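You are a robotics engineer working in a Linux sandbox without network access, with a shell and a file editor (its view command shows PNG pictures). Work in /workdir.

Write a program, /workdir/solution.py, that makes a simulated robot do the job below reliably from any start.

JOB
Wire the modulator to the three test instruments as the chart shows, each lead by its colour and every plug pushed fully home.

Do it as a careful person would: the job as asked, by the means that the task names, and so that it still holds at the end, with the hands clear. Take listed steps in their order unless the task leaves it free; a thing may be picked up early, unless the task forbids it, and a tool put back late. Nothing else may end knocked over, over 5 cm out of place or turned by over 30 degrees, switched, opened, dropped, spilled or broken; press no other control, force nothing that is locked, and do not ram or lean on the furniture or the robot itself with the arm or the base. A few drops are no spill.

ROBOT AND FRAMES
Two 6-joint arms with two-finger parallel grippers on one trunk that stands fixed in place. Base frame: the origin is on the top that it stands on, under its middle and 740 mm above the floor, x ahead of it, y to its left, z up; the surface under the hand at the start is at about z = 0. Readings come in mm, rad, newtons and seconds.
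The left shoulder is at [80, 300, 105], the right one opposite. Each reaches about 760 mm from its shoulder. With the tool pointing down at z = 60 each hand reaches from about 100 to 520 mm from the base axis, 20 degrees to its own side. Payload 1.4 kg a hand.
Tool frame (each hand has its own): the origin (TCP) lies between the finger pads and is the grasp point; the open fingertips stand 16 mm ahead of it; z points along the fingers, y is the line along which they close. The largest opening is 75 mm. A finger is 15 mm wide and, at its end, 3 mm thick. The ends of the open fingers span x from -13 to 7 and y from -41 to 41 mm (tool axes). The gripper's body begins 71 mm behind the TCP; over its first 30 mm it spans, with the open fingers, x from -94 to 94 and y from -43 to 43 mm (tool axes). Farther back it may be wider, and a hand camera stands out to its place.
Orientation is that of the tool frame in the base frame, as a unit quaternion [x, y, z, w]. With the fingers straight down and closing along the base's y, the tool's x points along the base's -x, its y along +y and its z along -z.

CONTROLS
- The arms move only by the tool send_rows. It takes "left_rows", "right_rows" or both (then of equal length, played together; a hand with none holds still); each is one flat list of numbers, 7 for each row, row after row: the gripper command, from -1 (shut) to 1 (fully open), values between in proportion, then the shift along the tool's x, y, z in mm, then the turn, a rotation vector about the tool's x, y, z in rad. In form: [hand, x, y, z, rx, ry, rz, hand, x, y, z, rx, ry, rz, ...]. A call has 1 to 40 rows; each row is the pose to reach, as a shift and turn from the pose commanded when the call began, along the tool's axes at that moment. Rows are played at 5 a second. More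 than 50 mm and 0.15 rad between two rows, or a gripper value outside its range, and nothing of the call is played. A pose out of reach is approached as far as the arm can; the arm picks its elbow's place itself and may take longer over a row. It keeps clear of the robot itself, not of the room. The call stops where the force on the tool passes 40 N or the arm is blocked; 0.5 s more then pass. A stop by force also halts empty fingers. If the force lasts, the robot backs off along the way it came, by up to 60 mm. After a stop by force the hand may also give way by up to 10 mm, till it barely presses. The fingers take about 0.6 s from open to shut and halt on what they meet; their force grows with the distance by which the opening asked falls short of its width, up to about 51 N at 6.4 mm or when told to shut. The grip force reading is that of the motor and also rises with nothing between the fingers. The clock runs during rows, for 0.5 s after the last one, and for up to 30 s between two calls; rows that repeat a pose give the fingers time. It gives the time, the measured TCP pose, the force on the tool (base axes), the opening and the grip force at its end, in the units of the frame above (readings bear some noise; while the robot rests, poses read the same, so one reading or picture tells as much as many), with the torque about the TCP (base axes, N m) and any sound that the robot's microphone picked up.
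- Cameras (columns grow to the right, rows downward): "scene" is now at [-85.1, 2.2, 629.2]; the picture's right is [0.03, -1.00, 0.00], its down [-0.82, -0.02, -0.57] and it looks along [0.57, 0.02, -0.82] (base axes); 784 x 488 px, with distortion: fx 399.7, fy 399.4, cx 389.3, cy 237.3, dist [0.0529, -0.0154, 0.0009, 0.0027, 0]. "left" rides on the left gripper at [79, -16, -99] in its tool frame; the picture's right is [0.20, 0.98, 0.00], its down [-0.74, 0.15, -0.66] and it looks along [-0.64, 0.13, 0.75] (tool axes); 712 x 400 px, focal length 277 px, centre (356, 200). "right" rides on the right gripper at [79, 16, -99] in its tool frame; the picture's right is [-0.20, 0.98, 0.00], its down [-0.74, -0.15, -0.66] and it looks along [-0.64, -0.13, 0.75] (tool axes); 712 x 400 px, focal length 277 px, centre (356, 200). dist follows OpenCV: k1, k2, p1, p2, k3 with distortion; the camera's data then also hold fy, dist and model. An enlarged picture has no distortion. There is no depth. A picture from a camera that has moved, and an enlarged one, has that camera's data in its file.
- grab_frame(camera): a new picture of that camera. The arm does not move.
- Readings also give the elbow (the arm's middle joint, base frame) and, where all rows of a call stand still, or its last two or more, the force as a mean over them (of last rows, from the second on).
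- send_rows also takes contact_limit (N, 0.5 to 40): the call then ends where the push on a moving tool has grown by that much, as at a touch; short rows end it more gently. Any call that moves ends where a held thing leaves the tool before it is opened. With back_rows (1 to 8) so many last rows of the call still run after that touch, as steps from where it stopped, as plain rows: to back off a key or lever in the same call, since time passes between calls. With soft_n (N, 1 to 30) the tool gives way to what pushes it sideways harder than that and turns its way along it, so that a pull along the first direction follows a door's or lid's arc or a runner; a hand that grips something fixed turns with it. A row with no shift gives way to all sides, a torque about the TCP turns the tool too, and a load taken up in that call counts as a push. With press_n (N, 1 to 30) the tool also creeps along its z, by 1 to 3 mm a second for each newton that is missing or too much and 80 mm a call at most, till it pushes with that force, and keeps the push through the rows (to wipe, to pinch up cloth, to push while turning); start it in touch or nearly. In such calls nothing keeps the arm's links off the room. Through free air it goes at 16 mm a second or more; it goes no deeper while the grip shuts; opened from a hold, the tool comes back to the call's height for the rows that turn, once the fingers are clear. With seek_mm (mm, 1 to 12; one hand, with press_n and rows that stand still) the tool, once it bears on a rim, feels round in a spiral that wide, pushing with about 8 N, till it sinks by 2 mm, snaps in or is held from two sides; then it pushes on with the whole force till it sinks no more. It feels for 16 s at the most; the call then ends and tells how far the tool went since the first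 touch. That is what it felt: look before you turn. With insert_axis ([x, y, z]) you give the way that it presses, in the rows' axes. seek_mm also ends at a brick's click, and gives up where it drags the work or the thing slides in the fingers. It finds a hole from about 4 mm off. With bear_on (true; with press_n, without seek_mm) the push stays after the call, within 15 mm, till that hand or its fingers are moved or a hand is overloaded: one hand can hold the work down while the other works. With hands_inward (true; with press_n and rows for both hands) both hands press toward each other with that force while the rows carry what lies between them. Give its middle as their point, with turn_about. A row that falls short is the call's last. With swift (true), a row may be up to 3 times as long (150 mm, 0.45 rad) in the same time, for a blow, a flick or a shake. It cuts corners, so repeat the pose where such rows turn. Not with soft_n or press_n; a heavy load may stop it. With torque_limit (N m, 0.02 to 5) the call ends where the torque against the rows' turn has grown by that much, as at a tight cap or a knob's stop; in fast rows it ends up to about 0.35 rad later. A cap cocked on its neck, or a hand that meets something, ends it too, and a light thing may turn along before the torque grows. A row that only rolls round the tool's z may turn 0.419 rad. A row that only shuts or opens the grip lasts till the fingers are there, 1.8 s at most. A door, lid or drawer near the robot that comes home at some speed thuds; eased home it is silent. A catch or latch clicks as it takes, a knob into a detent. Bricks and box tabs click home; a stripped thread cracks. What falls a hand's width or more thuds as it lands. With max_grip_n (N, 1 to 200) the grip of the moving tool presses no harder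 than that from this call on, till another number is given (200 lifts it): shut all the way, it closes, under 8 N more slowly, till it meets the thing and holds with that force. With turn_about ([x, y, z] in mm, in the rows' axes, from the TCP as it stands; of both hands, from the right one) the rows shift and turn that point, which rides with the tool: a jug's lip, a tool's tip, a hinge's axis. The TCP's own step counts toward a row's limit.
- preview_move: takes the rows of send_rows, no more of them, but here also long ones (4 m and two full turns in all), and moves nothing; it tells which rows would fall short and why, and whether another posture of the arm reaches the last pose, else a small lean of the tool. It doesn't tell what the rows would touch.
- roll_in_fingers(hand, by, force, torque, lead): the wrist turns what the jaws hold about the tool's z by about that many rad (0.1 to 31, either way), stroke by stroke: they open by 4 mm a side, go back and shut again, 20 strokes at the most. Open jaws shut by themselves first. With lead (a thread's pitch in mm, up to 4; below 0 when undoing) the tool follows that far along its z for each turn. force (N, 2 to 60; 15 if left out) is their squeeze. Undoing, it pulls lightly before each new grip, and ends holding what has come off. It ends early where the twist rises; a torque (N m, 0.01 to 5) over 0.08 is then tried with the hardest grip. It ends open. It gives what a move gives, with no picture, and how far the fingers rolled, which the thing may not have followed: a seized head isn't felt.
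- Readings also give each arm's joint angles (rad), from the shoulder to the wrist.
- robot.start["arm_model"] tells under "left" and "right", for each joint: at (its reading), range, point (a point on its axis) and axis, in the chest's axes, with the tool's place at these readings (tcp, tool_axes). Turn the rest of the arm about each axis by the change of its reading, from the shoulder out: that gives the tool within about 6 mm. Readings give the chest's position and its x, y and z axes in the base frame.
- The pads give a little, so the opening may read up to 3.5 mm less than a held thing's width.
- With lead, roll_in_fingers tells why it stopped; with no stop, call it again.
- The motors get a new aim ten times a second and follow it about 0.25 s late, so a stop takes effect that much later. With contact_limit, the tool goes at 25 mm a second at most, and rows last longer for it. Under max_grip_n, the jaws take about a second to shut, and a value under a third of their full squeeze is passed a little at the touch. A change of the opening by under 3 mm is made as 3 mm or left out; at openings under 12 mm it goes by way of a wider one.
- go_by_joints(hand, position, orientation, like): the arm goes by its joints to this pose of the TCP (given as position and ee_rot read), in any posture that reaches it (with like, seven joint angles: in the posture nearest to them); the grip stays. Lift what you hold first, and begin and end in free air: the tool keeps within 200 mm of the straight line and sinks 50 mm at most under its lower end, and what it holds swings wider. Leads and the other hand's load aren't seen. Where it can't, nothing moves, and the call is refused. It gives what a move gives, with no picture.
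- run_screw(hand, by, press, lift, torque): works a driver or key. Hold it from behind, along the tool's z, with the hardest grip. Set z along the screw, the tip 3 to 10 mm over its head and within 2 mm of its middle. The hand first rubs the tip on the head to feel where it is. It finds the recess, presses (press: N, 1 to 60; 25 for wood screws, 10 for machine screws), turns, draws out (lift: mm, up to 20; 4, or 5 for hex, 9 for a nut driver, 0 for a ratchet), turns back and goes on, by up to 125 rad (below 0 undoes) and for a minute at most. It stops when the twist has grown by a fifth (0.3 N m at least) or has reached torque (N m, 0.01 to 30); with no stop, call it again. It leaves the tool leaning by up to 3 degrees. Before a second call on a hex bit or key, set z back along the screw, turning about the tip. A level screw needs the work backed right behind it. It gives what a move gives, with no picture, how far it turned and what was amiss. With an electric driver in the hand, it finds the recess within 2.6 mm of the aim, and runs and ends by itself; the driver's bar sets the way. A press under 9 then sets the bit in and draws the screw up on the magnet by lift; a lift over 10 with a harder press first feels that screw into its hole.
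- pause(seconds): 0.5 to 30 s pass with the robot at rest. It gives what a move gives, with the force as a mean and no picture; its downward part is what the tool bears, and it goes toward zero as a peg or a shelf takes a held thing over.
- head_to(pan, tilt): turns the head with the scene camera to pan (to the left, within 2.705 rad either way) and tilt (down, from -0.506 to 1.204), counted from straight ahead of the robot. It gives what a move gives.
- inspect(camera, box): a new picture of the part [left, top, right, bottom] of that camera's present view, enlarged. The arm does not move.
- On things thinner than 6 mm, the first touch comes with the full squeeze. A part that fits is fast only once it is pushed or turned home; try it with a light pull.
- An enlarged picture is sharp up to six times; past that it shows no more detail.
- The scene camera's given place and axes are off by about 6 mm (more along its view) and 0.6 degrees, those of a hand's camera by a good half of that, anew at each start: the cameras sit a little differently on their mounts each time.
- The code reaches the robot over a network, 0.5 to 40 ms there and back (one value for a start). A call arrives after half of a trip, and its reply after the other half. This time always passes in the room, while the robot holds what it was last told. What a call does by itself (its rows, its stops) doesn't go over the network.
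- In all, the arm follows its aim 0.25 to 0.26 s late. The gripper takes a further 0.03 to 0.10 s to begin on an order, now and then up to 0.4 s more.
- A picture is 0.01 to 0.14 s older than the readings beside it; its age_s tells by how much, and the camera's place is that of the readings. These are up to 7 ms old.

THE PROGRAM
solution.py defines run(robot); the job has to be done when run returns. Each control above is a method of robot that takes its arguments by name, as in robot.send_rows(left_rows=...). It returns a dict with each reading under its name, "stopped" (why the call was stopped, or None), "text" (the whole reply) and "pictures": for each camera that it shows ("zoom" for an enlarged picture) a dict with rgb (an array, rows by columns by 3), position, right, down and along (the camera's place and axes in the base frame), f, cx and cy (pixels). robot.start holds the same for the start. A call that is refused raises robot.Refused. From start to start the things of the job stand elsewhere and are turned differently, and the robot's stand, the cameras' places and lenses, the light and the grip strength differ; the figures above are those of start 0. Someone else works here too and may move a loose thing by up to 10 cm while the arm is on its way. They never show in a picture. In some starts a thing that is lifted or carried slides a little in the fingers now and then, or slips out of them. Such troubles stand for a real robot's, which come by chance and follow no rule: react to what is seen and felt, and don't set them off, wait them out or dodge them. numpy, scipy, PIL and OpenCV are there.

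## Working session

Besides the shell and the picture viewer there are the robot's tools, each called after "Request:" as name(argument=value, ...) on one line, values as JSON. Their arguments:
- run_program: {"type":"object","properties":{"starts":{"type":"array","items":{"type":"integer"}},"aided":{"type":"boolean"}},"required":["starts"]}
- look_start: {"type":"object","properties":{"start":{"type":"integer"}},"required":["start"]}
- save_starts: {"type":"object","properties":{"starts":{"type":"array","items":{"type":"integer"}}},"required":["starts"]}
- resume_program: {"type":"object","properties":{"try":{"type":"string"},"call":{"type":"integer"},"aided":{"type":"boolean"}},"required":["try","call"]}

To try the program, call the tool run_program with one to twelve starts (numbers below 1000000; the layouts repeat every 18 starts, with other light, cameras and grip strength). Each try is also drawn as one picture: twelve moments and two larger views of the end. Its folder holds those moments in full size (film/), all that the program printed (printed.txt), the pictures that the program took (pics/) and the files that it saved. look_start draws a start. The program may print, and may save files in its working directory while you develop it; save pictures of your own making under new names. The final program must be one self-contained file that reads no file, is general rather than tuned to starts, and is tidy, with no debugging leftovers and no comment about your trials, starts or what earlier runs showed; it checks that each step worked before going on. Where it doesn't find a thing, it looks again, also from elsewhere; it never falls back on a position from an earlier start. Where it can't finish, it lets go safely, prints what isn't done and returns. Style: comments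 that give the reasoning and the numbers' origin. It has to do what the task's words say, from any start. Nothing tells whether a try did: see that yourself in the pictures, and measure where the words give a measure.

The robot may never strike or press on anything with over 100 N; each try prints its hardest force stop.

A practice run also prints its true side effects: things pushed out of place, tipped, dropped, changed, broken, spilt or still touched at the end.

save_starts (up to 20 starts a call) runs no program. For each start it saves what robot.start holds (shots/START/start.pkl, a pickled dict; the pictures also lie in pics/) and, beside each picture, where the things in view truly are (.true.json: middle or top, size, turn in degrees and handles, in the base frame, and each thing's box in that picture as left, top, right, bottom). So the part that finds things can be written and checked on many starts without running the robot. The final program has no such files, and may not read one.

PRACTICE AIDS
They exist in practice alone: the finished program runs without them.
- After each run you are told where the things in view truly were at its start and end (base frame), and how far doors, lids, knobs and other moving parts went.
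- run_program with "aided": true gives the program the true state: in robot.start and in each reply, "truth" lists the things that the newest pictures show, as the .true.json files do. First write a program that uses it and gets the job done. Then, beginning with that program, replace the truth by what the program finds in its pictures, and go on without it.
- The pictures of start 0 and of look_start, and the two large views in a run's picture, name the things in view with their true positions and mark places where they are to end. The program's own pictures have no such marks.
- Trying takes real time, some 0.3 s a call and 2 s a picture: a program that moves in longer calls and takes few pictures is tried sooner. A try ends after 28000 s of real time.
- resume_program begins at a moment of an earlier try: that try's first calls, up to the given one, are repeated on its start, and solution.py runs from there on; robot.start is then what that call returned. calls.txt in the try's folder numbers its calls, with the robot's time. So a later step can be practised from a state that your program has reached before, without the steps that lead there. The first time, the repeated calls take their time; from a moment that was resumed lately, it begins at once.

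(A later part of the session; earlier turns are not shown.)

```bash
cd /workdir; ls; ls src; wc -l src/*; cat build.sh; cat src/x_devtools.py; cat src/x_dev.py
```

```text
ba.pkl
ba.py
ba2.py
build.sh
cal.py
dev.py
fing.py
kin.py
mont.py
pics
runs
see.py
shots
solution.py
src
start0
t_chk.py
t_col.py
t_e.py
t_find.py
t_find2.py
t_held.py
t_k.py
t_lib.py
t_mesh.py
t_plug.py
t_row.py
t_sur.py
t_sur2.py
views.pkl
a_base.py
b_row.py
c_plug.py
d_arm.py
e_insert.py
e_survey.py
f_job.py
x_common.py
x_dev.py
x_devtools.py
x_exp1.py
x_exp2.py
x_exp3.py
x_exp4.py
x_exp5.py
x_exp6.py
z_run.py
  208 src/a_base.py
   95 src/b_row.py
   61 src/c_plug.py
  231 src/d_arm.py
   91 src/e_insert.py
  172 src/e_survey.py
  402 src/f_job.py
   37 src/x_common.py
   50 src/x_dev.py
   27 src/x_devtools.py
   52 src/x_exp1.py
   25 src/x_exp2.py
   13 src/x_exp3.py
   22 src/x_exp4.py
   57 src/x_exp5.py
   13 src/x_exp6.py
   10 src/z_run.py
 1566 total
#!/bin/bash
cat src/[a-g]_*.py src/x_devtools.py src/$1.py > solution.py


import pickle
np.set_printoptions(suppress=True, precision=1, linewidth=200)
LOG = []
def things(r):
    t = r.get('truth', [])
    return t if isinstance(t, list) else t['things']
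def keep(tag, view, **kw):
    LOG.append(dict(tag=tag, rgb=view.rgb.astype(np.uint8), f=view.f, centre=view.centre, T=view.T, dist=view.dist, **kw))
def dump():
    pickle.dump(LOG, open('log.pkl', 'wb'))
def show(T):
    return f"{T[:3,3]} {np.degrees(Rotation.from_matrix(T[:3,:3]).as_euler('xyz'))}"
class Proxy:
    def __init__(s, robot):
        s.r = robot; s.start = robot.start; s.Refused = robot.Refused; s.n = 0; s.f = open('replies.txt', 'w'); s.last = robot.start
    def __getattr__(s, name):
        def call(**kw):
            s.n += 1
            r = getattr(s.r, name)(**kw)
            short = {k: ((len(v) // 7, np.round(v[-7:], 2).tolist()) if k.endswith('_rows') and isinstance(v, list) else v) for k, v in kw.items()}
            side = 'right' if 'left_rows' in kw else 'left' if 'right_rows' in kw else 'xxxx'
            lines = [l for l in r['text'].split('\n') if not l.startswith(('chest', 'head', side, 'left joints', 'right joints')) and 'elbow:' not in l]
            s.f.write(f"#{s.n} {name} {short} :: {' | '.join(lines)}\n"); s.f.flush(); s.last = r
            return r
        return call

def wrap(owner,name,after=None,before=None):
    get=(lambda:owner[name]) if isinstance(owner,dict) else (lambda:getattr(owner,name))
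    f=get()
    def g(*a,**k):
        if before: before(*a,**k)
        r=f(*a,**k)
        if after: after(r,*a,**k)
        return r
    if isinstance(owner,dict): owner[name]=g
    else: setattr(owner,name,g)
D={}
def keep(tag,view,**kw):
    LOG.append(dict(tag=tag,png=cv2.imencode('.png',view.rgb.astype(np.uint8))[1],f=view.f,centre=view.centre,T=view.T,dist=view.dist,n=D['robot'].n,**kw))
def tell(h,tag=''):
    extra=[l[:90] for l in h.readings['text'].split('\n') if not l.startswith(('left_','right_','chest','head','t:','left joints','right joints','stops so'))]
    print('    ',tag,show(inv(D['S'])@h.tool()@D['tip']) if D.get('S') is not None else show(h.tool()),'F',h.reading('contact_force'),*extra)
def a_fit(r,view,guesses,prior,sigma,reach,outline_at=None):
    keep('held' if outline_at else 'find',view,C=r[0],prior=prior,share=r[1],name=D.get('colour'),mount=D['hand'].mount)
    print('  ','held' if outline_at else 'find',show(inv(prior)@r[0]),round(r[1],2),'#',D['robot'].n)
wrap(globals(),'fit_plug',a_fit)
wrap(globals(),'fit_mount',lambda r,v,m,w:(print('mount',r[0][:3,3],round(r[1],2)),keep('mount',v,mount=m)))
def b_pick(s,hand,colour,P,grasp):
    D.update(hand=hand,colour=colour,S=None);print('== pick',colour,hand.name,show(P),'#',D['robot'].n,'t',s.readings['t'])
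wrap(Job,'pick',lambda r,s,hand,*a:print('   picked',show(a[2]@r),hand.reading('grip_width'),hand.reading('contact_force')),b_pick)
wrap(Job,'enter',before=lambda s,hand,tip,S:D.update(S=S,tip=tip))
wrap(Job,'sight',lambda r,s,hand:tell(hand,'sight' if r else 'SIGHT FAILED') if D.get('S') is not None or not r else None)
wrap(Job,'push',lambda r,s,hand,*a:(D.update(push=False),tell(hand,f'pushed {r}')),lambda *a:D.update(push=True))
wrap(Hand,'wind_up',before=lambda h,*a:tell(h,'push'))
wrap(Hand,'grip',before=lambda h,o,*a:tell(h,'open') if o>0 else None)
def true_plugs(r):
    return [(t['name'].split()[0],flat_pose(*t['centre'],np.radians(t['yaw']+90))@pose((t['size'][2]/2-PIN_LENGTH[t['name'].split()[0]],0,0))) for t in things(r) if t['name'].endswith(' plug') and t['centre'][2]<28]
def aided_prepare(s):
    t=[t for t in things(s.robot.start) if 'tray' in t['name']][0]['centre']
    s.row=flat_pose(t[0]+55,t[1]-444,0);s.wiring=dict(yellow=(0,3),white=(1,2),red=(4,7),black=(5,8))
    for h in s.hands: s.park(h)
    for h in s.hands: s.calibrate(h);s.park(h)
    keep('chart',View(s.robot.inspect(camera='scene',box=[250,0,540,180])['pictures']['zoom']))
def aided_survey(s):
    r=s.robot.grab_frame(camera='scene');keep('scene',View(r['pictures']['scene']),truth=things(r),q=[h.joints() for h in s.hands],row=s.row,plugged=dict(s.plugged))
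    for box in ([60,170,452,414],[332,170,724,414]): keep('tile',View(s.robot.inspect(camera='scene',box=box)['pictures']['zoom']))
    return true_plugs(r)
def run(robot):
    import sys;out=sys.stdout;sys.stdout=open('out.txt','w',1)
    robot=D['robot']=Proxy(robot);job=Job(robot)
    Job.prepare,Job.survey=aided_prepare,aided_survey
    try: job.work()
    except Exception:
        import traceback;open('crash.txt','w').write(traceback.format_exc());print('CRASH')
    finally: print('END plugged',job.plugged,{k:[h.name[0] for h in v] for k,v in job.serves.items()});dump();sys.stdout=out;print(len(job.plugged))
```

```bash
cd /workdir; cat src/a_base.py src/b_row.py
```

```text
from collections import namedtuple
from itertools import islice, product

import cv2
import numpy as np
from scipy.ndimage import gaussian_filter1d, map_coordinates, median_filter
from scipy.spatial.transform import Rotation

# ---------------------------------------------------------------- poses (4 x 4, mm)

def turn(rotvec):
    return cv2.Rodrigues(np.asarray(rotvec, float))[0]


def rotvec(R):
    return Rotation.from_matrix(R).as_rotvec()


def pose(p=(0, 0, 0), R=np.eye(3)):
    T = np.eye(4)
    T[:3, :3], T[:3, 3] = R, p
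    return T


def flat_pose(x, y, z, yaw=0.0):
    return pose((x, y, z), turn((0, 0, yaw)))


def inv(T):
    return pose(-T[:3, :3].T @ T[:3, 3], T[:3, :3].T)


def apply(T, P):
    return np.asarray(P, float) @ T[:3, :3].T + T[:3, 3]


def shifted(T, d):
    return pose(d) @ T


def heading(T):
    return np.arctan2(T[1, 0], T[0, 0])


def gap(A, B):
    """Distance and angle between two poses."""
    return np.linalg.norm(A[:3, 3] - B[:3, 3]), np.linalg.norm(rotvec(A[:3, :3].T @ B[:3, :3]))


def between(A, B, s):
    w = rotvec(A[:3, :3].T @ B[:3, :3])
    return pose(A[:3, 3] + s * (B[:3, 3] - A[:3, 3]), A[:3, :3] @ turn(s * w))


def unit(v):
    return v / (np.linalg.norm(v, axis=-1, keepdims=True) + 1e-12)


def grid(*ranges):
    return np.array(list(product(*ranges)), float)


def leaning(lean):
    """Tool axes with the fingers leaning forward (+x) by this angle from straight down."""
    return turn((0, -lean, 0)) @ np.diag([-1.0, 1.0, -1.0])


# ---------------------------------------------------------------- pictures

class View:
    """A picture with its lens. T is the camera's pose in the base frame, as far as it is known."""

    def __init__(self, picture):
        self.rgb = np.asarray(picture["rgb"], np.float32)
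        self.size = np.array(self.rgb.shape[1::-1])
        self.f = np.array([picture["f"], picture.get("fy", picture["f"])], float)
        self.centre = np.array([picture["cx"], picture["cy"]], float)
        self.dist = picture.get("dist")
        axes = np.stack([picture["right"], picture["down"], picture["along"]], 1)
        self.T = pose(picture["position"], Rotation.from_matrix(axes).as_matrix())

    def pixels(self, Q):
        """Pixels of points in the camera's frame; those behind the camera land far outside."""
        xy = np.clip(Q[..., :2] / np.maximum(Q[..., 2:], 1e-3), -3, 3)
        if self.dist is not None:
            k1, k2, p1, p2, k3 = self.dist
            x, y = xy[..., 0], xy[..., 1]
            r = np.minimum(x * x + y * y, 3.0)
            s = 1 + r * (k1 + r * (k2 + r * k3))
            xy = np.stack([x * s + 2 * p1 * x * y + p2 * (r + 2 * x * x),
                           y * s + p1 * (r + 2 * y * y) + 2 * p2 * x * y], -1)
        return xy * self.f + self.centre

    def project(self, P):
        return self.pixels(apply(inv(self.T), P))

    def inside(self, uv, margin=0):
        return ((uv > margin) & (uv < self.size - margin)).all(-1)

    def box_round(self, uv):
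        """The smallest part of the picture, of its own shape, that holds these pixels; sharp to six times."""
        low, high = np.clip(uv.min(0), 0, self.size), np.clip(uv.max(0), 0, self.size)
        half = max(((high - low) / self.size).max(), 1 / 6) * self.size / 2
        middle = np.clip((low + high) / 2, half, self.size - half)
        return [int(round(v)) for v in (*(middle - half), *(middle + half))]

    def sample(self, image, P):
        """The image at a grid of points in the base frame."""
        uv = (self.project(P) - 0.5).astype(np.float32)
        return cv2.remap(image, uv[..., 0], uv[..., 1], cv2.INTER_LINEAR)


def blur(image, sigma):
    return cv2.GaussianBlur(np.asarray(image, np.float32), (0, 0), sigma)


def edge_frame(view, C, outline):
    """Pixels and picture normals of an outline (points, tangents, bright sides) at pose C in the camera."""
    P, tangent, bright = outline
    uv = view.pixels(apply(C, P))
    d = view.pixels(apply(C, P + 0.1 * tangent)) - uv
    n = unit(np.stack([-d[:, 1], d[:, 0]], 1))
    return uv, n * np.sign(((view.pixels(apply(C, P + 0.1 * bright)) - uv) * n).sum(1))[:, None]


def edge_strength(image, uv, n, s):
    """How steeply the image changes at distances s along each normal.

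    In an image of one channel only a rise counts. In a colour image any change does, and neighbouring
    profiles are averaged against the grain.
    """
    along = np.arange(-3, 4, 1.5) if image.ndim == 3 else np.zeros(1)
    at = uv[:, None, None] + s[:, None, None] * n[:, None, None] + along[:, None] * n[:, None, None, ::-1] * (-1, 1) - 0.5
    profiles = [map_coordinates(channel, [at[..., 1], at[..., 0]], order=1, cval=np.nan).mean(2)
                for channel in np.atleast_3d(image).transpose(2, 0, 1)]
    slopes = gaussian_filter1d(profiles, 1.5, axis=2, order=1) / (s[1] - s[0])
    return np.sqrt((slopes ** 2).mean(0)) if image.ndim == 3 else slopes[0]


def find_edges(image, uv, n, reach, floor):
    """Along each normal, the clearest edge within reach, to a fraction of a pixel."""
    s = np.arange(-reach - 1, reach + 1.01, 0.25)
    slope = edge_strength(image, uv, n, s)
    seen = np.isfinite(slope).all(1)
    slope = np.nan_to_num(slope)
    k = np.argmax(slope[:, 4:-4], 1) + 4
    a, b, c = (slope[np.arange(len(k)), k + i] for i in (-1, 0, 1))
    offset = s[k] + 0.125 * (a - c) / np.minimum(a - 2 * b + c, -1e-9)
    return seen & (b > floor) & (b >= a) & (b >= c), uv + n * offset[:, None], seen


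def fit_outline(view, image, outline_at, C, prior, sigma, reaches, floor, pivot=(0, 0, 0)):
    """Move a thing's pose in the camera, C, until its outline lies on the picture's edges.

    prior is the pose expected and sigma its spread (three turns about pivot, three shifts, in the
    thing's axes). Returns the pose, and for each outline point whether it lies on an edge and
    whether it is in the picture.
    """
    base = prior @ pose(pivot)
    D = inv(base) @ C @ pose(pivot)
    x = np.r_[rotvec(D[:3, :3]), D[:3, 3]]
    weight = 1 / np.asarray(sigma, float)

    def at(x):
        return base @ pose(x[3:], turn(x[:3])) @ inv(pose(pivot))

    for reach in reaches:
        outline = outline_at(at(x))
        uv, n = edge_frame(view, at(x), outline)
        found, edge, seen = find_edges(image, uv, n, reach, floor)

        def misfit(x):
            return ((view.pixels(apply(at(x), outline[0])) - edge) * n).sum(1)

        for _ in range(4):
            r = misfit(x)
            J = np.stack([(misfit(x + d) - r) / 1e-4 for d in 1e-4 * np.eye(6)], 1)
            # Cauchy weights; neighbouring points err together, so each counts as good to half the reach.
            w = found / (1 + (4 * r / reach) ** 2) / (reach / 2) ** 2
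            x = x - np.linalg.solve(J.T @ (J * w[:, None]) + np.diag(weight ** 2),
                                    J.T @ (w * r) + weight ** 2 * x)
    return at(x), found & (np.abs(misfit(x)) < 0.4 * reaches[-1]), seen


def best_shifts(view, image, outline_at, guesses, reach):
    """For each guessed pose in the camera, the turn of the camera that best lays the outline on edges."""
    soft = blur(image, 1.3)
    g = (cv2.Sobel(soft, cv2.CV_32F, 1, 0) + 1j * cv2.Sobel(soft, cv2.CV_32F, 0, 1)) / 8
    # Squaring a direction as a complex number makes a rise and a fall count alike.
    power = 2 if image.ndim == 3 else 1
    g = (g ** 2).mean(2) / ((np.abs(g) ** 2).mean(2) + 0.012 ** 2) if power == 2 else g / (np.abs(g) + 0.02)
    g = np.pad([g.real, g.imag], ((0, 0), (2 * reach, 2 * reach), (2 * reach, 2 * reach))).astype(np.float32)
    results = []
    for C in guesses:
        uv, n = edge_frame(view, C, outline_at(C))
        keep = view.inside(uv, 1 - reach)
        votes = np.zeros((2 * reach + 1,) * 2, np.float32)
        for (u, v), d in zip(uv[keep].astype(int) + reach, (n[keep] @ (1, 1j)) ** power):
            window = g[:, v:v + 2 * reach + 1, u:u + 2 * reach + 1]
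            votes += float(d.real) * window[0] + float(d.imag) * window[1]
        v, u = np.array(np.unravel_index(votes.argmax(), votes.shape)) - reach
        results.append((votes.max(), pose(R=turn((-v / view.f[1], u / view.f[0], 0))) @ C))
    return [C for _, C in sorted(results, key=lambda r: -r[0])]


def brightness(view):
    """Logarithmic, so that an edge is as steep in shade as in light."""
    return np.log(blur(view.rgb[..., 1], 0.6) + 10)


# ---------------------------------------------------------------- the instruments

# The four fronts lie in one plane. Row frame: origin on the mat under the middle of that plane,
# x into the instruments, y to the left. The sizes were measured from pictures of the fronts.
SOCKET_Y = np.array([261, 205, 124, 82, 40, -2, -74, -124, -205, -261], float)
SOCKET_Z = 40.0
RING_RADIUS = 9.17
# Light front plates (1) and the receiver's dark display (-1): left, right, bottom, top.
PLATES = [(291, 171, 21, 77, 1), (-48, -150, 21, 77, 1), (-174, -292, 21, 93, 1), (-188, -278, 70, 88, -1)]
MODULATOR_BAND = (141, -19, 21)
# Each case: left, right, height (the modulator's with the part on its top).
CASES = [(294, 168, 82), (150, -28, 68), (-44, -154, 82), (-170, -296, 98)]
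CASE_DEPTH = 110
# What else the hands keep out of: near, far, right, left, height. Another job's tray, part holder and
# charger stand to the left of the instruments, and a wall ends the bench on the right.
BESIDE = [(-108, 0, 384, 505, 30), (-215, -125, 435, 525, 55), (-300, 300, 550, 900, 300), (-600, 600, -900, -540, 900)]


def row_outline():
    points = []
    for y in SOCKET_Y:
        for a in np.linspace(0, 2 * np.pi, 24, endpoint=False):
            points.append((y + RING_RADIUS * np.cos(a), SOCKET_Z + RING_RADIUS * np.sin(a), np.cos(a), np.sin(a)))
    for left, right, bottom, top, light in PLATES:
        for y in np.linspace(left - 5, right + 5, 24):
            points += [(y, bottom, 0, light), (y, top, 0, -light)]
        for z in np.arange(bottom + 4, top - 3, 4.5):
            points += [(left, z, -light, 0), (right, z, light, 0)]
    points += [(y, MODULATOR_BAND[2], 0, 1) for y in np.linspace(*MODULATOR_BAND[:2], 24)]
    points = np.array(points)
    P, bright = np.insert(points[:, :2], 0, 0, 1), np.insert(points[:, 2:], 0, 0, 1)
    return P, np.cross(bright, (1, 0, 0)), bright


ROW_OUTLINE = row_outline()


def fit_row(view, guesses, prior, sigma, pivot, reach):
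    """The row's pose in the camera, and how many of its outline points bear that out."""
    image = brightness(view)
    fits = [fit_outline(view, image, lambda _: ROW_OUTLINE, C, C if prior is None else prior, sigma,
                        (6, 4, 3, 2, 1.5, 1.5), 0.03, pivot)
            for C in best_shifts(view, image, lambda _: ROW_OUTLINE, guesses, reach)[:3]]
    C, good, _ = max(fits, key=lambda fit: fit[1].sum())
    return C, good


def locate_row(view):
    """The row's pose in the base frame from a whole scene picture, or None."""
    guesses = [inv(view.T) @ flat_pose(x, y, 0, yaw) for x in range(250, 560, 60)
               for y in range(-240, 241, 80) for yaw in np.radians(np.arange(-10, 11, 2.5))]
    C, good = fit_row(view, guesses, None, (0.015, 0.015, 0.05, 10, 10, 10), (0, 0, SOCKET_Z), 20)
    if good.mean() < 0.55:
        return None
    # One picture tells distance poorly, so the row is slid along the line of sight until it stands on the mat.
    T = view.T @ C
    eye, middle = view.T[:3, 3], apply(T, (0, 0, SOCKET_Z))
    middle = eye + (middle - eye) * (SOCKET_Z - eye[2]) / (middle[2] - eye[2])
    along = T[:3, 1] - (middle - eye) * T[2, 1] / (middle[2] - eye[2])
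    return flat_pose(middle[0], middle[1], 0, np.arctan2(-along[0], along[1]))


# ---------------------------------------------------------------- the fingers

FINGER_REAR, FINGER_END = 6.85, 16.0      # tool x of the edge that faces the camera, tool z of the tips


def finger_thickness(z):
    return 2.36 + 0.18 * (FINGER_END - z)


def finger_outline(width):
    """Outline of both fingertips as the hand's camera sees it (tool frame; measured from pictures)."""
    rows = []
    for side in (1, -1):
        for d in np.linspace(2, 18, 12):
            rows.append([(FINGER_REAR, side * (width / 2 + finger_thickness(FINGER_END - d)), FINGER_END - d), (0, side * 0.18, -1), (0, side, 0)])
        for d in np.linspace(3, 24, 12):
            rows.append([(-6.6 - 0.77 * d, side * width / 2, FINGER_END - d), (-0.77, 0, -1), (0, -side, 0)])
        for y in (0.8, 1.2, 1.6, 2.0):
            rows.append([(FINGER_REAR, side * (width / 2 + y), FINGER_END), (0, 1, 0), (0, 0, 1)])
    return tuple(np.array(rows, float).transpose(1, 0, 2))


def fit_mount(view, mount, width):
    """The camera's pose in the tool frame from the open fingertips, whose distance gives the depth."""
    image = np.log(blur(view.rgb.max(2), 0.7) + 10)
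    outline = finger_outline(width)
    guesses = [pose((0, 0, dz)) @ inv(mount) for dz in range(-16, 17, 2)]
    fits = [fit_outline(view, image, lambda _: outline, C, inv(mount), (1e-4,) * 3 + (8,) * 3, (5, 3, 2, 1.5), 0.02)
            for C in best_shifts(view, image, lambda _: outline, guesses, 50)[:3]]
    C, good, _ = max(fits, key=lambda fit: fit[1].sum())
    return inv(C), good.mean()
```

```bash
cd /workdir; cat src/c_plug.py src/d_arm.py
```

```text
# ---------------------------------------------------------------- the plugs

# Plug frame: origin in the middle of the body's front face, x along the pin, z up. All four kinds have
# the same body, a box with faceted round edges, and differ in the pin (sizes measured from pictures).
BODY_LENGTH, BODY_HALF, BODY_ROUNDING = 28.0, 7.0, 3.0
PIN_LENGTH = {"yellow": 14.0, "white": 14.0, "red": 9.0, "black": 9.0}
MIDDLE = pose((-BODY_LENGTH / 2, 0, 0))


def body_vertices():
    facets = unit(np.array(list(product((0, 1), repeat=3))[1:], float))
    corner = np.array([BODY_LENGTH / 2, BODY_HALF, BODY_HALF]) + BODY_ROUNDING * (facets - 1)
    return apply(MIDDLE, np.concatenate([corner * signs for signs in product((1, -1), repeat=3)]))


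BODY = body_vertices()


def plug_outline(C, count=120):
    """Evenly spread points on the body's silhouette at pose C in the camera."""
    Q = apply(C, BODY)
    xy = (1000 * Q[:, :2] / Q[:, 2:]).astype(np.float32)
    hull = cv2.convexHull(xy, returnPoints=False)[:, 0]
    hull = np.r_[hull, hull[0]]
    marks = np.r_[0, np.cumsum(np.linalg.norm(np.diff(xy[hull], axis=0), axis=1))]
    s = (np.arange(count) + 0.5) / count * marks[-1]
    k = np.searchsorted(marks, s) - 1
    a, b = BODY[hull[k]], BODY[hull[k + 1]]
    P = a + (b - a) * ((s - marks[k]) / (marks[k + 1] - marks[k]))[:, None]
    return P, unit(b - a), unit(MIDDLE[:3, 3] - P)


def held_outline(C, mount):
    """The part of a held plug's silhouette that the finger on the camera's side does not hide."""
    outline = plug_outline(C)
    P = apply(mount @ C, outline[0])
    x, y, z = (P + np.arange(2.0, 50)[:, None, None] * unit(mount[:3, 3] - P)).transpose(2, 0, 1)
    into_finger = y * np.sign(mount[1, 3]) - BODY_HALF + 0.5
    hidden = (into_finger > 0) & (into_finger < finger_thickness(z)) & (x < FINGER_REAR + 1) & (z < FINGER_END + 1)
    return tuple(part[~hidden.any(0)] for part in outline)


def about_middle(P, shift=(0, 0, 0), angles=(0, 0, 0)):
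    return P @ MIDDLE @ pose(shift, Rotation.from_euler("xyz", angles).as_matrix()) @ inv(MIDDLE)


def laid_flat(P):
    return flat_pose(*(P @ MIDDLE)[:3, 3], heading(P)) @ inv(MIDDLE)


def fit_plug(view, guesses, prior, sigma, reach, outline_at=plug_outline):
    """Possible poses of the plug in the camera, best first, each with the share of its outline that lies on edges.

    The glossy sides mirror the mat, so the silhouette is told by its sharpness and not by its colour.
    """
    image = np.log(blur(view.rgb, 0.7) + 10)
    fits = [fit_outline(view, image, outline_at, C, prior, sigma, (7, 5, 3, 2, 2), 0.012, MIDDLE[:3, 3])
            for C in best_shifts(view, image, outline_at, guesses, reach)[:8]]
    return sorted(((C, good.mean()) for C, good, _ in fits), key=lambda fit: -fit[1])


# ---------------------------------------------------------------- the arms

JOINTS = [0, 1, 3, 4, 5, 6]     # the readings list seven joints, of which the third never moves
JOINT_STIFFNESS = np.array([260, 220, 220, 15.6, 13.6, 10])     # N m/rad, from pressing on a fixed thing
FULL_OPENING = 75.0
TRAVEL_HEIGHT = 130.0           # of the TCP: the tallest case, the fingertips ahead of it and a margin


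class Setback(Exception):
    """A step did not work; the hand withdraws and the job is planned afresh."""


class Chain:
    """An arm's kinematics, from the robot's own description."""

    def __init__(self, model, chest):
        self.at = np.array(model["at"])[JOINTS]
        self.low, self.high = np.array(model["range"])[JOINTS].T
        self.points = apply(chest, np.array(model["point"])[JOINTS])
        self.axes = unit(np.array(model["axis"])[JOINTS]) @ chest[:3, :3].T
        self.tool = chest @ pose(model["tcp"], Rotation.from_matrix(np.array(model["tool_axes"]).T).as_matrix())

    def forward(self, q):
        """The tool's pose, and each joint's place and axis."""
        R, t, points, axes = np.eye(3), np.zeros(3), [], []
        for axis, point, angle in zip(self.axes, self.points, q - self.at):
            points.append(R @ point + t)
            axes.append(R @ axis)
            r = turn(axis * angle)
            R, t = R @ r, t + R @ (point - r @ point)
        return pose(t, R) @ self.tool, np.array(points), np.array(axes)

    def solve(self, T, q=None):
        """Joint angles for a pose, or None where it is out of reach."""
        q = self.at if q is None else q
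        for _ in range(40):
            now, points, axes = self.forward(q)
            error = np.r_[(T[:3, 3] - now[:3, 3]) / 200, cv2.Rodrigues(T[:3, :3] @ now[:3, :3].T)[0].ravel()]
            if np.abs(error).max() < 1e-3:
                return q
            J = np.r_[np.cross(axes, now[:3, 3] - points).T / 200, axes.T]
            step = J.T @ np.linalg.solve(J @ J.T + 1e-3 * np.eye(6), error)
            q = np.clip(q + step / max(1, np.abs(step).max() / 0.3), self.low, self.high)
        return None

    def slack(self, q):
        """How far the joints are from their stops."""
        return -1.0 if q is None else min((q - self.low).min(), (self.high - q).min())

    def wound_up(self, q, force, point):
        """The angles to command so that the soft joints stay at q and press with this force at this point."""
        _, points, axes = self.forward(q)
        return q + np.cross(axes, point - points) @ force / 1000 / JOINT_STIFFNESS


def hand_points(opening):
    """Points on the fingers (measured from pictures), the gripper's body (as given) and the wrist; tool frame."""
    plate = [(x, z) for z in np.arange(FINGER_END, -55, -8)
             for x in np.linspace(FINGER_REAR, np.interp(z, (-50, -31, 16), (-94, -53, -7)), 6)]
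    fingers = [(x, side * (opening / 2 + finger_thickness(z)), z) for x, z in plate for side in (1, -1)]
    return np.r_[fingers, grid(np.linspace(-94, 94, 9), (-43, 0, 43), (-71, -101)), grid((-90, 5), (-50, 50), (-170, -280))]


class Hand:
    """One arm with its camera. Poses given to it and told by it are true ones, unless called read."""

    def __init__(self, robot, name, readings):
        self.robot, self.name, self.readings = robot, name, readings
        self.side = 1 if name == "left" else -1
        self.other = None
        start = robot.start
        chest = pose(start["chest position"], Rotation.from_matrix(np.array(start["chest axes"]).T).as_matrix())
        self.chain = Chain(start["arm_model"][name], chest)
        self.lens = View(start["pictures"][name])
        self.mount = inv(self.read()) @ self.lens.T
        self.command = self.read()
        self.opening = FULL_OPENING
        self.snaps = 0
        self.sightings = []
        self.offsets = np.zeros(9)          # six joints' zero errors and a shift of the whole arm
        self.rest = np.zeros(3), np.eye(4)  # where it was last sighted, and what the offsets left unexplained there

    # ------------------------------------------------------------ where it is

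    def reading(self, key):
        return np.array(self.readings[f"{self.name}_{key}"], float)

    def read(self):
        return pose(self.reading("position"), Rotation.from_quat(self.reading("ee_rot")).as_matrix())

    def joints(self):
        return self.reading("joint angles")[JOINTS]

    def error(self, q):
        """The true tool pose in the frame of the read one, at these read angles."""
        read = self.chain.forward(q)[0]
        true = shifted(self.chain.forward(q + self.offsets[:6])[0], self.offsets[6:])
        place, rest = self.rest
        return inv(read) @ true @ between(np.eye(4), rest, np.exp(-np.sum((read[:3, 3] - place) ** 2) / 150 ** 2))

    def tool(self):
        return self.read() @ self.error(self.joints())

    def as_read(self, T):
        """What the readings will say when the tool is truly at T."""
        q = self.chain.solve(T)
        return T @ inv(self.error(self.joints() if q is None else q - self.offsets[:6]))

    def sighted(self, true):
        """Learn from a true pose that the camera found: joint errors for everywhere, the rest for near here."""
        q, here = self.joints(), self.chain.forward(self.joints())[0][:3, 3]
        self.rest = here, np.eye(4)
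        if all(np.linalg.norm(here - place) > 30 for place, _, _ in self.sightings[-1:]):
            now, (_, points, axes) = self.tool(), self.chain.forward(q + self.offsets[:6])
            # Least squares, with sightings good to 2 mm and 0.01 rad and errors of some 0.02 rad and 8 mm.
            A = np.block([[np.cross(axes, now[:3, 3] - points).T / 2, np.eye(3) / 2], [axes.T / 0.01, np.zeros((3, 3))]])
            miss = np.r_[(true[:3, 3] - now[:3, 3]) / 2, rotvec(true[:3, :3] @ now[:3, :3].T) / 0.01]
            self.sightings.append((here, A.T @ A, A.T @ (miss + A @ self.offsets)))
            _, normal, right = (sum(part) for part in zip(*self.sightings))
            self.offsets = np.linalg.solve(normal + np.diag([0.02 ** -2] * 6 + [8 ** -2] * 3), right)
        self.rest = here, inv(self.tool()) @ true

    def spheres(self):
        """Middles and radii of balls that cover the arm."""
        T = self.tool()
        base, shoulder, elbow, wrist = self.chain.forward(self.joints() + self.offsets[:6])[1][:4] + self.offsets[6:]
        line = [base * (1, 1, 0), shoulder, elbow, wrist, apply(T, (-40, 0, -100))]
        return ([(p, 52) for a, b in zip(line, line[1:]) for p in np.linspace(a, b, 6)]
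                + [(p, 10) for p in apply(T, hand_points(self.opening)[:108:3])])

    # ------------------------------------------------------------ moving

    def rows(self, poses):
        steps = [inv(self.command) @ T for T in poses]
        grip = 2 * self.opening / FULL_OPENING - 1
        return {f"{self.name}_rows": [float(v) for D in steps for v in (grip, *D[:3, 3], *rotvec(D[:3, :3]))]}

    def send(self, poses):
        """Play read poses as rows."""
        for first in range(0, len(poses), 40):
            part = poses[first:first + 40]
            try:
                reply = self.robot.send_rows(**self.rows(part))
            except self.robot.Refused as refusal:
                raise Setback(f"move refused: {refusal}")
            self.readings.update(reply)
            self.snaps += "snap" in reply["text"]
            self.command = part[-1]
            # A row that falls short ends the call too, but is told in the text alone.
            if reply["stopped"] or "out of reach" in reply["text"]:
                # The robot then commands the measured pose, after a stop that of both hands.
                self.readings.update(self.robot.pause(seconds=0.5))
                for hand in (self, self.other) if reply["stopped"] else (self,):
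                    hand.command = hand.read()
                raise Setback(reply["stopped"] or "out of reach")

    def follow(self, poses, step=30.0):
        """Go through read poses in straight lines, easing in and out."""
        poses = [self.command] + list(poses)
        lengths = [max(d / step, a / min(0.004 * step, 0.13), 1e-6) for d, a in map(gap, poses, poses[1:])]
        marks = np.r_[0, np.cumsum(lengths)]
        count = int(np.ceil(marks[-1] + min(1.5, marks[-1] / 2)))
        speed = np.minimum(1, (0.5 + np.minimum(np.arange(count), np.arange(count)[::-1])) / 1.5)
        rows = []
        for s in np.cumsum(speed) / speed.sum() * marks[-1]:
            k = min(np.searchsorted(marks, s, "right"), len(lengths)) - 1
            rows.append(between(poses[k], poses[k + 1], (s - marks[k]) / lengths[k]))
        self.send(rows + [poses[-1]])

    def go(self, *poses, step=30.0):
        self.follow([self.as_read(T) for T in poses], step)

    def route(self, start, goal, height=TRAVEL_HEIGHT):
        """Up to this height, across, and down. Across goes by the joints, so that it stays in reach."""
        ends = []
        for T in (start, goal):
            raised = (shifted(T, (0, 0, up)) for up in np.linspace(max(0, height - T[2, 3]), 0, 5))
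            ends.append(next((q for q in map(self.chain.solve, raised) if q is not None), self.joints()))
        across = [self.chain.forward(q)[0] for q in np.linspace(*ends, 13)]
        floors = np.linspace(min(across[0][2, 3], height), min(across[-1][2, 3], height), 13)
        return [shifted(T, (0, 0, max(0, floor - T[2, 3]))) for T, floor in zip(across, floors)] + [goal]

    def travel(self, goal, height=TRAVEL_HEIGHT, step=40.0):
        goal = self.as_read(goal)
        for _ in range(2):
            self.follow(self.route(self.command, goal, height), step)
            distance, angle = gap(self.read(), goal)
            if distance < 22 and angle < 0.1:
                return
            # That is more than sag explains, so the robot's command is not the one reckoned here.
            self.command = self.read()
        raise Setback("the arm does not get to its place")

    def reaches(self, *poses):
        """Whether the arm can travel to the first pose and go on to the others without meeting the robot."""
        poses = [self.as_read(T) for T in poses]
        try:
            reply = self.robot.preview_move(**self.rows(self.route(self.command, poses[0]) + poses[1:]))
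        except self.robot.Refused:
            return False
        return "short" not in reply["text"]

    def nudge(self, T, gain=1.0, extra=np.eye(4)):
        """Add what is missing to the command, so that sag and friction are made up for."""
        now = self.tool()
        self.follow([self.command @ inv(now) @ between(now, T, gain) @ extra], step=15)

    def wind_up(self, force, point):
        """The change of command that presses with this much more force at a point."""
        q = self.joints()
        return inv(self.chain.forward(q)[0]) @ self.chain.forward(self.chain.wound_up(q, force, point))[0]

    def grip(self, opening):
        self.opening = opening
        self.send([self.command] * (3 if opening else 4))

    def look(self, at=None, radius=30.0):
        """A picture; with at, one enlarged to this radius round that point."""
        camera = self.tool() @ self.mount
        if at is None:
            picture = self.robot.grab_frame(camera=self.name)["pictures"][self.name]
        else:
            Q = apply(inv(camera), at)
            half = radius * self.lens.f[0] / max(Q[2], 30)
            box = self.lens.box_round(self.lens.pixels(Q) + [[-half], [half]])
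            picture = self.robot.inspect(camera=self.name, box=box)["pictures"]["zoom"]
        view = View(picture)
        view.T = camera
        return view
```

```bash
cd /workdir; cat src/e_insert.py src/e_survey.py
```

```text
# ---------------------------------------------------------------- one plug into one socket

MAX_PUSH = 31.0     # N: the firmest plugs need 30, and one more step stays under the robot's stop at 40
FORCE_STEP = 4.0


class Insertion:
    """One try. S is the socket's pose, held the plug's in the tool frame, and sight finds the tool's true pose."""

    def __init__(self, hand, S, held, pin, sight):
        self.hand, self.S, self.pin, self.sight = hand, S, pin, sight
        self.tip = held @ pose((pin, 0, 0))
        self.sag = np.eye(4)

    def place(self):
        """The pin's tip in the socket's frame."""
        return (inv(self.S) @ self.hand.tool() @ self.tip)[:3, 3]

    def aim(self, depth, y=0.0, z=0.0):
        return self.S @ pose((depth, y, z)) @ inv(self.tip)

    def steer(self, depth, gain):
        self.hand.nudge(self.aim(depth), gain)
        self.sight(self.hand)
        return self.place()

    def enter(self):
        """Bring the pin to the hole and on until it bears, steering by the camera."""
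        self.hand.go(self.aim(-30), self.aim(-16), step=20)
        self.sight(self.hand)
        for depth in (-9, -6, -5, -5, -5):
            now = self.steer(depth, 0.85)
            if depth > -7 and np.hypot(*now[1:]) < 0.8:
                break
        self.sag = inv(self.hand.tool()) @ self.hand.command
        # The arm is so soft that a command 5 mm beyond a touch presses with only 2 or 3 N.
        behind = 0.0
        for _ in range(10):
            before, now = now, self.steer(now[0] + 4, 0.75)
            behind = max(0.0, behind + 3 - (now[0] - before[0]))
            if behind > 4.5:
                break

    def push(self):
        """Push straight, harder step by step; returns whether the plug snapped home."""
        hand, along = self.hand, self.S[:3, 0]
        snaps, line = hand.snaps, self.place()
        before = line[0]
        for _ in range(14):
            now = self.place()
            # A pin beside the hole skids over the front; one that has gone on is held by the hole.
            skids = np.hypot(*(now - line)[1:]) > (4.5 if now[0] - line[0] < 4 else 9)
            if hand.snaps > snaps or skids or -hand.reading("contact_force") @ along > MAX_PUSH:
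                break
            try:
                hand.nudge(self.aim(2 * now[0] - before, *line[1:]), 0.7, hand.wind_up(FORCE_STEP * along, self.S[:3, 3]))
            except Setback:
                break
            before = now[0]
        return hand.snaps > snaps

    def relax(self, depth):
        """Take the strain out of the arm, which would otherwise jump when the fingers open."""
        self.hand.follow([self.aim(depth) @ self.sag], step=12)

    def comes_away(self):
        """Try the plug with a light pull."""
        start = self.place()[0]
        for _ in range(3):
            self.hand.nudge(self.aim(start - 4), 0.7, self.hand.wind_up(-0.75 * FORCE_STEP * self.S[:3, 0], self.S[:3, 3]))
            if self.place()[0] < start - 6:
                return True
        return False

    def run(self):
        """Whether the plug is home. If it is not, the pin is clear of the front again."""
        self.enter()
        for _ in range(3):
            if self.push():
                break
            depth = np.clip(self.place()[0] - 4, 0, self.pin)   # the hand gives by about 4 mm under the push
            self.relax(depth)
            if self.comes_away():
                self.relax(-18)
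                return False
            # No snap, yet the socket holds it: it is pushed again, and what three full pushes don't move is home.
            self.relax(depth)
        self.relax(self.pin)
        return True


# ---------------------------------------------------------------- colours and the chart

COLOURS = tuple(PIN_LENGTH)


def ramp(value, low, high):
    return np.clip((value - low) / (high - low), 0, 1)


def colour_shares(difference):
    """How much each pixel is of each lead's colour, from its log RGB less that of the green mat.

    Against the mat, (green, red less green, blue less green) measures about (0.5, 0.35, -1) on yellow,
    (0.55, 0.2, 0.1) on white, (-0.6, 1.1, 0) on red and (-0.6, 0.2, 0.1) on black; shade changes the first alone.
    """
    red, green, blue = np.moveaxis(difference, -1, 0)
    yellow = ramp(green - blue, 0.25, 0.65)
    reddish = ramp(red - green, 0.45, 0.75) * (1 - yellow)
    neutral = ramp(red + blue - 2 * green, 0.05, 0.15) * (1 - yellow - reddish)
    # A black plug's flanks mirror the mat, but are darker than any shadow on it.
    black = np.maximum(neutral * ramp(-green, 0.12, 0.35), ramp(-difference.max(-1), 0.5, 0.8))
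    return {"yellow": yellow, "white": neutral * ramp(green, 0.05, 0.25), "red": reddish, "black": black}


def against_mat(view):
    """A close picture's log RGB less the mat's, which makes up the greenest third of it."""
    image = np.log(blur(view.rgb, 1.5) + 10)
    pixels = image[::6, ::6].reshape(-1, 3)
    greenness = pixels[:, 1] - pixels[:, [0, 2]].max(1)
    return image - np.median(pixels[greenness >= np.quantile(greenness, 0.67)], 0)


def pixels_at(image, uv):
    return np.stack([map_coordinates(channel, uv.T[::-1] - 0.5, order=1, mode="nearest") for channel in image.transpose(2, 0, 1)], -1)


def chart_plane(y, z):
    """Points of the row frame on the card that leans behind the instruments; a rough plane will do."""
    return np.stack([200 + 0.4 * (z - 133), y, z], -1)


def read_chart(view, row):
    """Each colour's two sockets, or None. The chart draws the ten sockets as grey discs, in their true order."""
    y, z = np.meshgrid(np.arange(300, -300, -0.5), np.arange(260, 60, -0.5))
    image = np.log(blur(view.sample(view.rgb, apply(row, chart_plane(y, z))), 1.0) + 10)
    grey = image.mean(2)
    # A disc is 13 mm wide and evenly grey, with lighter paper all round but for a line below it.
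    core = cv2.getStructuringElement(cv2.MORPH_ELLIPSE, (15, 15))
    lightest, darkest = cv2.dilate(grey, core), cv2.erode(grey, core)
    around = np.min([np.roll(grey, (round(19 * np.sin(a)), round(19 * np.cos(a))), (0, 1))
                     for a in np.radians(range(-30, 211, 20))], 0)
    score = blur(around - 2 * lightest + darkest, 1.5)
    v, u = np.nonzero((score == cv2.dilate(score, np.ones((21, 21)))) & (score > 0.04))
    lines = [np.abs(v - v0 - slope * (u - u0)) < 6 for u0, v0 in zip(u, v) for slope in np.arange(-0.1, 0.1, 0.005)]
    on_line = max(lines, key=np.sum, default=[])
    if np.sum(on_line) != len(SOCKET_Y):
        return None
    wiring = {colour: () for colour in COLOURS}
    for k, (u0, v0) in enumerate(sorted(zip(u[on_line], v[on_line]))):
        across = image[v0 + 18:v0 + 26, u0 - 18:u0 + 19].mean(0)
        across = across - (across[0] + across[-1]) / 2
        red, green, blue = across[16:21].mean(0)
        # The white line is hardly lighter than the paper, but it has a dark border as all lines do.
        if np.ptp(across[:, 1]) > 0.15:
            wiring["yellow" if green - blue > 0.4 else "red" if red - green > 0.4 else "black" if green < -0.6 else "white"] += (k,)
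    return wiring if all(len(sockets) == 2 for sockets in wiring.values()) else None


# ---------------------------------------------------------------- the mat from above

AREA = np.array([(-420, -470), (-8, 430)])    # row frame: from the arms' bases to the fronts, and past both ends
# Places in a plug's frame by which it is known.
IN_BODY = grid(np.arange(-25, -2, 4.4), (0,), (-3, 3))
ON_RELIEF = grid((-32, -35, -38), (0,), (0,))
ON_CORD = grid((-42, -46, -50), (0,), (-2,))
ON_PIN = grid((5, 7, 9), (0,), (0,))
AHEAD = np.r_[grid((16, 20, 24), (-3, 3), (0,)), grid((3, 6), (-7, 7), (0,))]
FLANK = np.r_[grid(np.arange(-26, 0, 5), (10,), (0,)), grid((-38, -42), (8,), (0,))]


class Survey:
    """The mat at the plugs' height, 1 mm to a pixel, from pictures that were all taken from one place."""

    def __init__(self, row, views, spheres):
        """spheres: middles and radii that cover the robot, which hides what lies behind it."""
        self.row, self.eye = row, apply(inv(row), views[0].T[:3, 3])
        x, y = np.meshgrid(*map(np.arange, *AREA), indexing="ij")
        P = apply(row, np.stack([x, y, np.full(x.shape, BODY_HALF)], -1))
        rgb, self.seen = np.zeros(P.shape, np.float32), np.zeros(x.shape, bool)
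        for view in views:
            inside = view.inside(view.project(P), 2)
            rgb[inside] = view.sample(view.rgb, P)[inside]
            self.seen |= inside
        for x0, x1, y0, y1, _ in BESIDE:
            self.seen &= ~((x > x0) & (x < x1) & (y > y0) & (y < y1))
        rays = unit(P - views[0].T[:3, 3])
        for middle, radius in spheres:
            towards = middle - views[0].T[:3, 3]
            self.seen &= rays @ towards < np.sqrt(max(towards @ towards - radius ** 2, 0))
        image = np.log(blur(rgb, 0.8) + 10)
        image[~self.seen] = np.median(image[self.seen], 0) if self.seen.any() else 0
        # Light and shade vary over the mat, so each place is compared with the green round it.
        rough = image - cv2.resize(median_filter(image[8::16, 8::16], (11, 11, 1)), image.shape[1::-1])
        green = self.seen & (np.ptp(rough, axis=2) < 0.09)
        weight = cv2.erode(green.astype(np.float32), np.ones((7, 7))) * np.exp(3 * np.minimum(rough[..., 1], 0))
        mat = (blur(image * weight[..., None], 14) + 1e-3 * (image - rough)) / (blur(weight, 14)[..., None] + 1e-3)
        self.shares = {colour: share * self.seen for colour, share in colour_shares(image - mat).items()}
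        # The rim of red on green looks black, and so do the steel plates under the arms.
        plates = (np.abs(P[..., 0] - 60) < 50) & (np.abs(np.abs(P[..., 1]) - 300) < 115)
        self.shares["black"] *= ~plates * (1 - ramp(cv2.dilate(self.shares["red"], np.ones((5, 5))), 0, 0.5))
        self.grey = cv2.dilate(self.shares["white"] + self.shares["black"], np.ones((3, 3)))
        self.room = cv2.distanceTransform((self.seen & (sum(self.shares.values()) < 0.5)).astype(np.uint8), cv2.DIST_L2, 3)

    def at(self, image, Q):
        """The image at points of the row frame, where they appear from the camera."""
        xy = self.eye[:2] + (Q[..., :2] - self.eye[:2]) * (self.eye[2] - BODY_HALF) / (self.eye[2] - Q[..., 2:])
        return map_coordinates(image, np.moveaxis(xy - AREA[0], -1, 0), order=1, output=float)

    def under(self, image, P, points):
        return self.at(image, apply(inv(self.row) @ P, points))

    def likeness(self, share, middles, yaw):
        """How well a plug with this heading fits at each of these middles: about 1 for a clear one."""
        def mean(points, image=share):
            return self.at(image, middles[:, None] + apply(flat_pose(0, 0, 0, yaw) @ inv(MIDDLE), points)).mean(1)

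        # Seen aslant, the body also covers some mat on either side of it.
        slant = (middles[0] - self.eye)[:2] @ (-np.sin(yaw), np.cos(yaw)) / self.eye[2]
        flank = FLANK + (0, 5 * abs(slant), 0)
        body = np.min([mean(IN_BODY + (0, y, 0)) for y in (-4.5, 0, 4.5)], 0)
        cord = np.max([mean(ON_CORD + (0, y, 0)) for y in (-4, -2, 0, 2, 4)], 0)
        return (body - 0.7 * np.maximum(mean(flank), mean(flank * (1, -1, 1))) - 0.4 * mean(AHEAD)
                + 0.3 * (mean(ON_RELIEF) - 1) + 0.2 * (cord - 1) + 0.2 * (mean(ON_PIN, self.grey) - 1))

    def plugs(self, colour):
        """How clear each of this colour's plugs is and its pose, the clearest first."""
        share = self.shares[colour]
        thick = blur(share, 4)      # a cord reaches 0.5 in this, a body over 0.8
        peaks = np.argwhere((thick == cv2.dilate(thick, np.ones((11, 11)))) & (thick > 0.55))
        found = []
        for peak in peaks:
            middles = grid(*(v + np.arange(-6, 7, 2) for v in peak + AREA[0]), (BODY_HALF,))
            yaws = np.radians(np.arange(0, 360, 7.5))
            scores = np.array([self.likeness(share, middles, yaw) for yaw in yaws])
            # Poses that fit nearly as well as the best are averaged.
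            weights = np.maximum(scores - scores.max() + 0.1, 0)
            middle = np.average(middles, 0, weights.sum(0))
            yaw = np.angle(weights.sum(1) @ np.exp(1j * yaws))
            found.append((scores.max(), self.row @ flat_pose(*middle, yaw) @ inv(MIDDLE)))
        plugs = []
        for score, P in sorted(found, key=lambda f: -f[0]):
            if score > 0.2 and all(gap(P @ MIDDLE, Q @ MIDDLE)[0] > 14 for _, Q in plugs):
                plugs.append((score, P))
        return plugs

    def crowding(self, colour, P, x):
        """The share that other leads take up of the place for fingers at x along this plug."""
        others = sum(share for other, share in self.shares.items() if other != colour)
        return self.under(others, P, grid(x + np.arange(-12, 13, 2), range(-16, 17, 2), (0,))).mean()

    def on_top(self, colour, P, Q):
        """Whether the lead between two plugs is seen in one piece, with no other lying over it."""
        _, pieces = cv2.connectedComponents((blur(self.shares[colour], 1.0) > 0.3).astype(np.uint8))
        a, b = (np.median(self.under(pieces, T, IN_BODY)) for T in (P, Q))
        return a == b

    def cord_at(self, colour, k):
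        """How plainly a cord of this colour comes out of socket k."""
        points = grid((-46, -50, -54), SOCKET_Y[k] + np.arange(-8, 9), (SOCKET_Z - 2,))
        return self.at(self.shares[colour], points).reshape(3, -1).max(1).mean()
```

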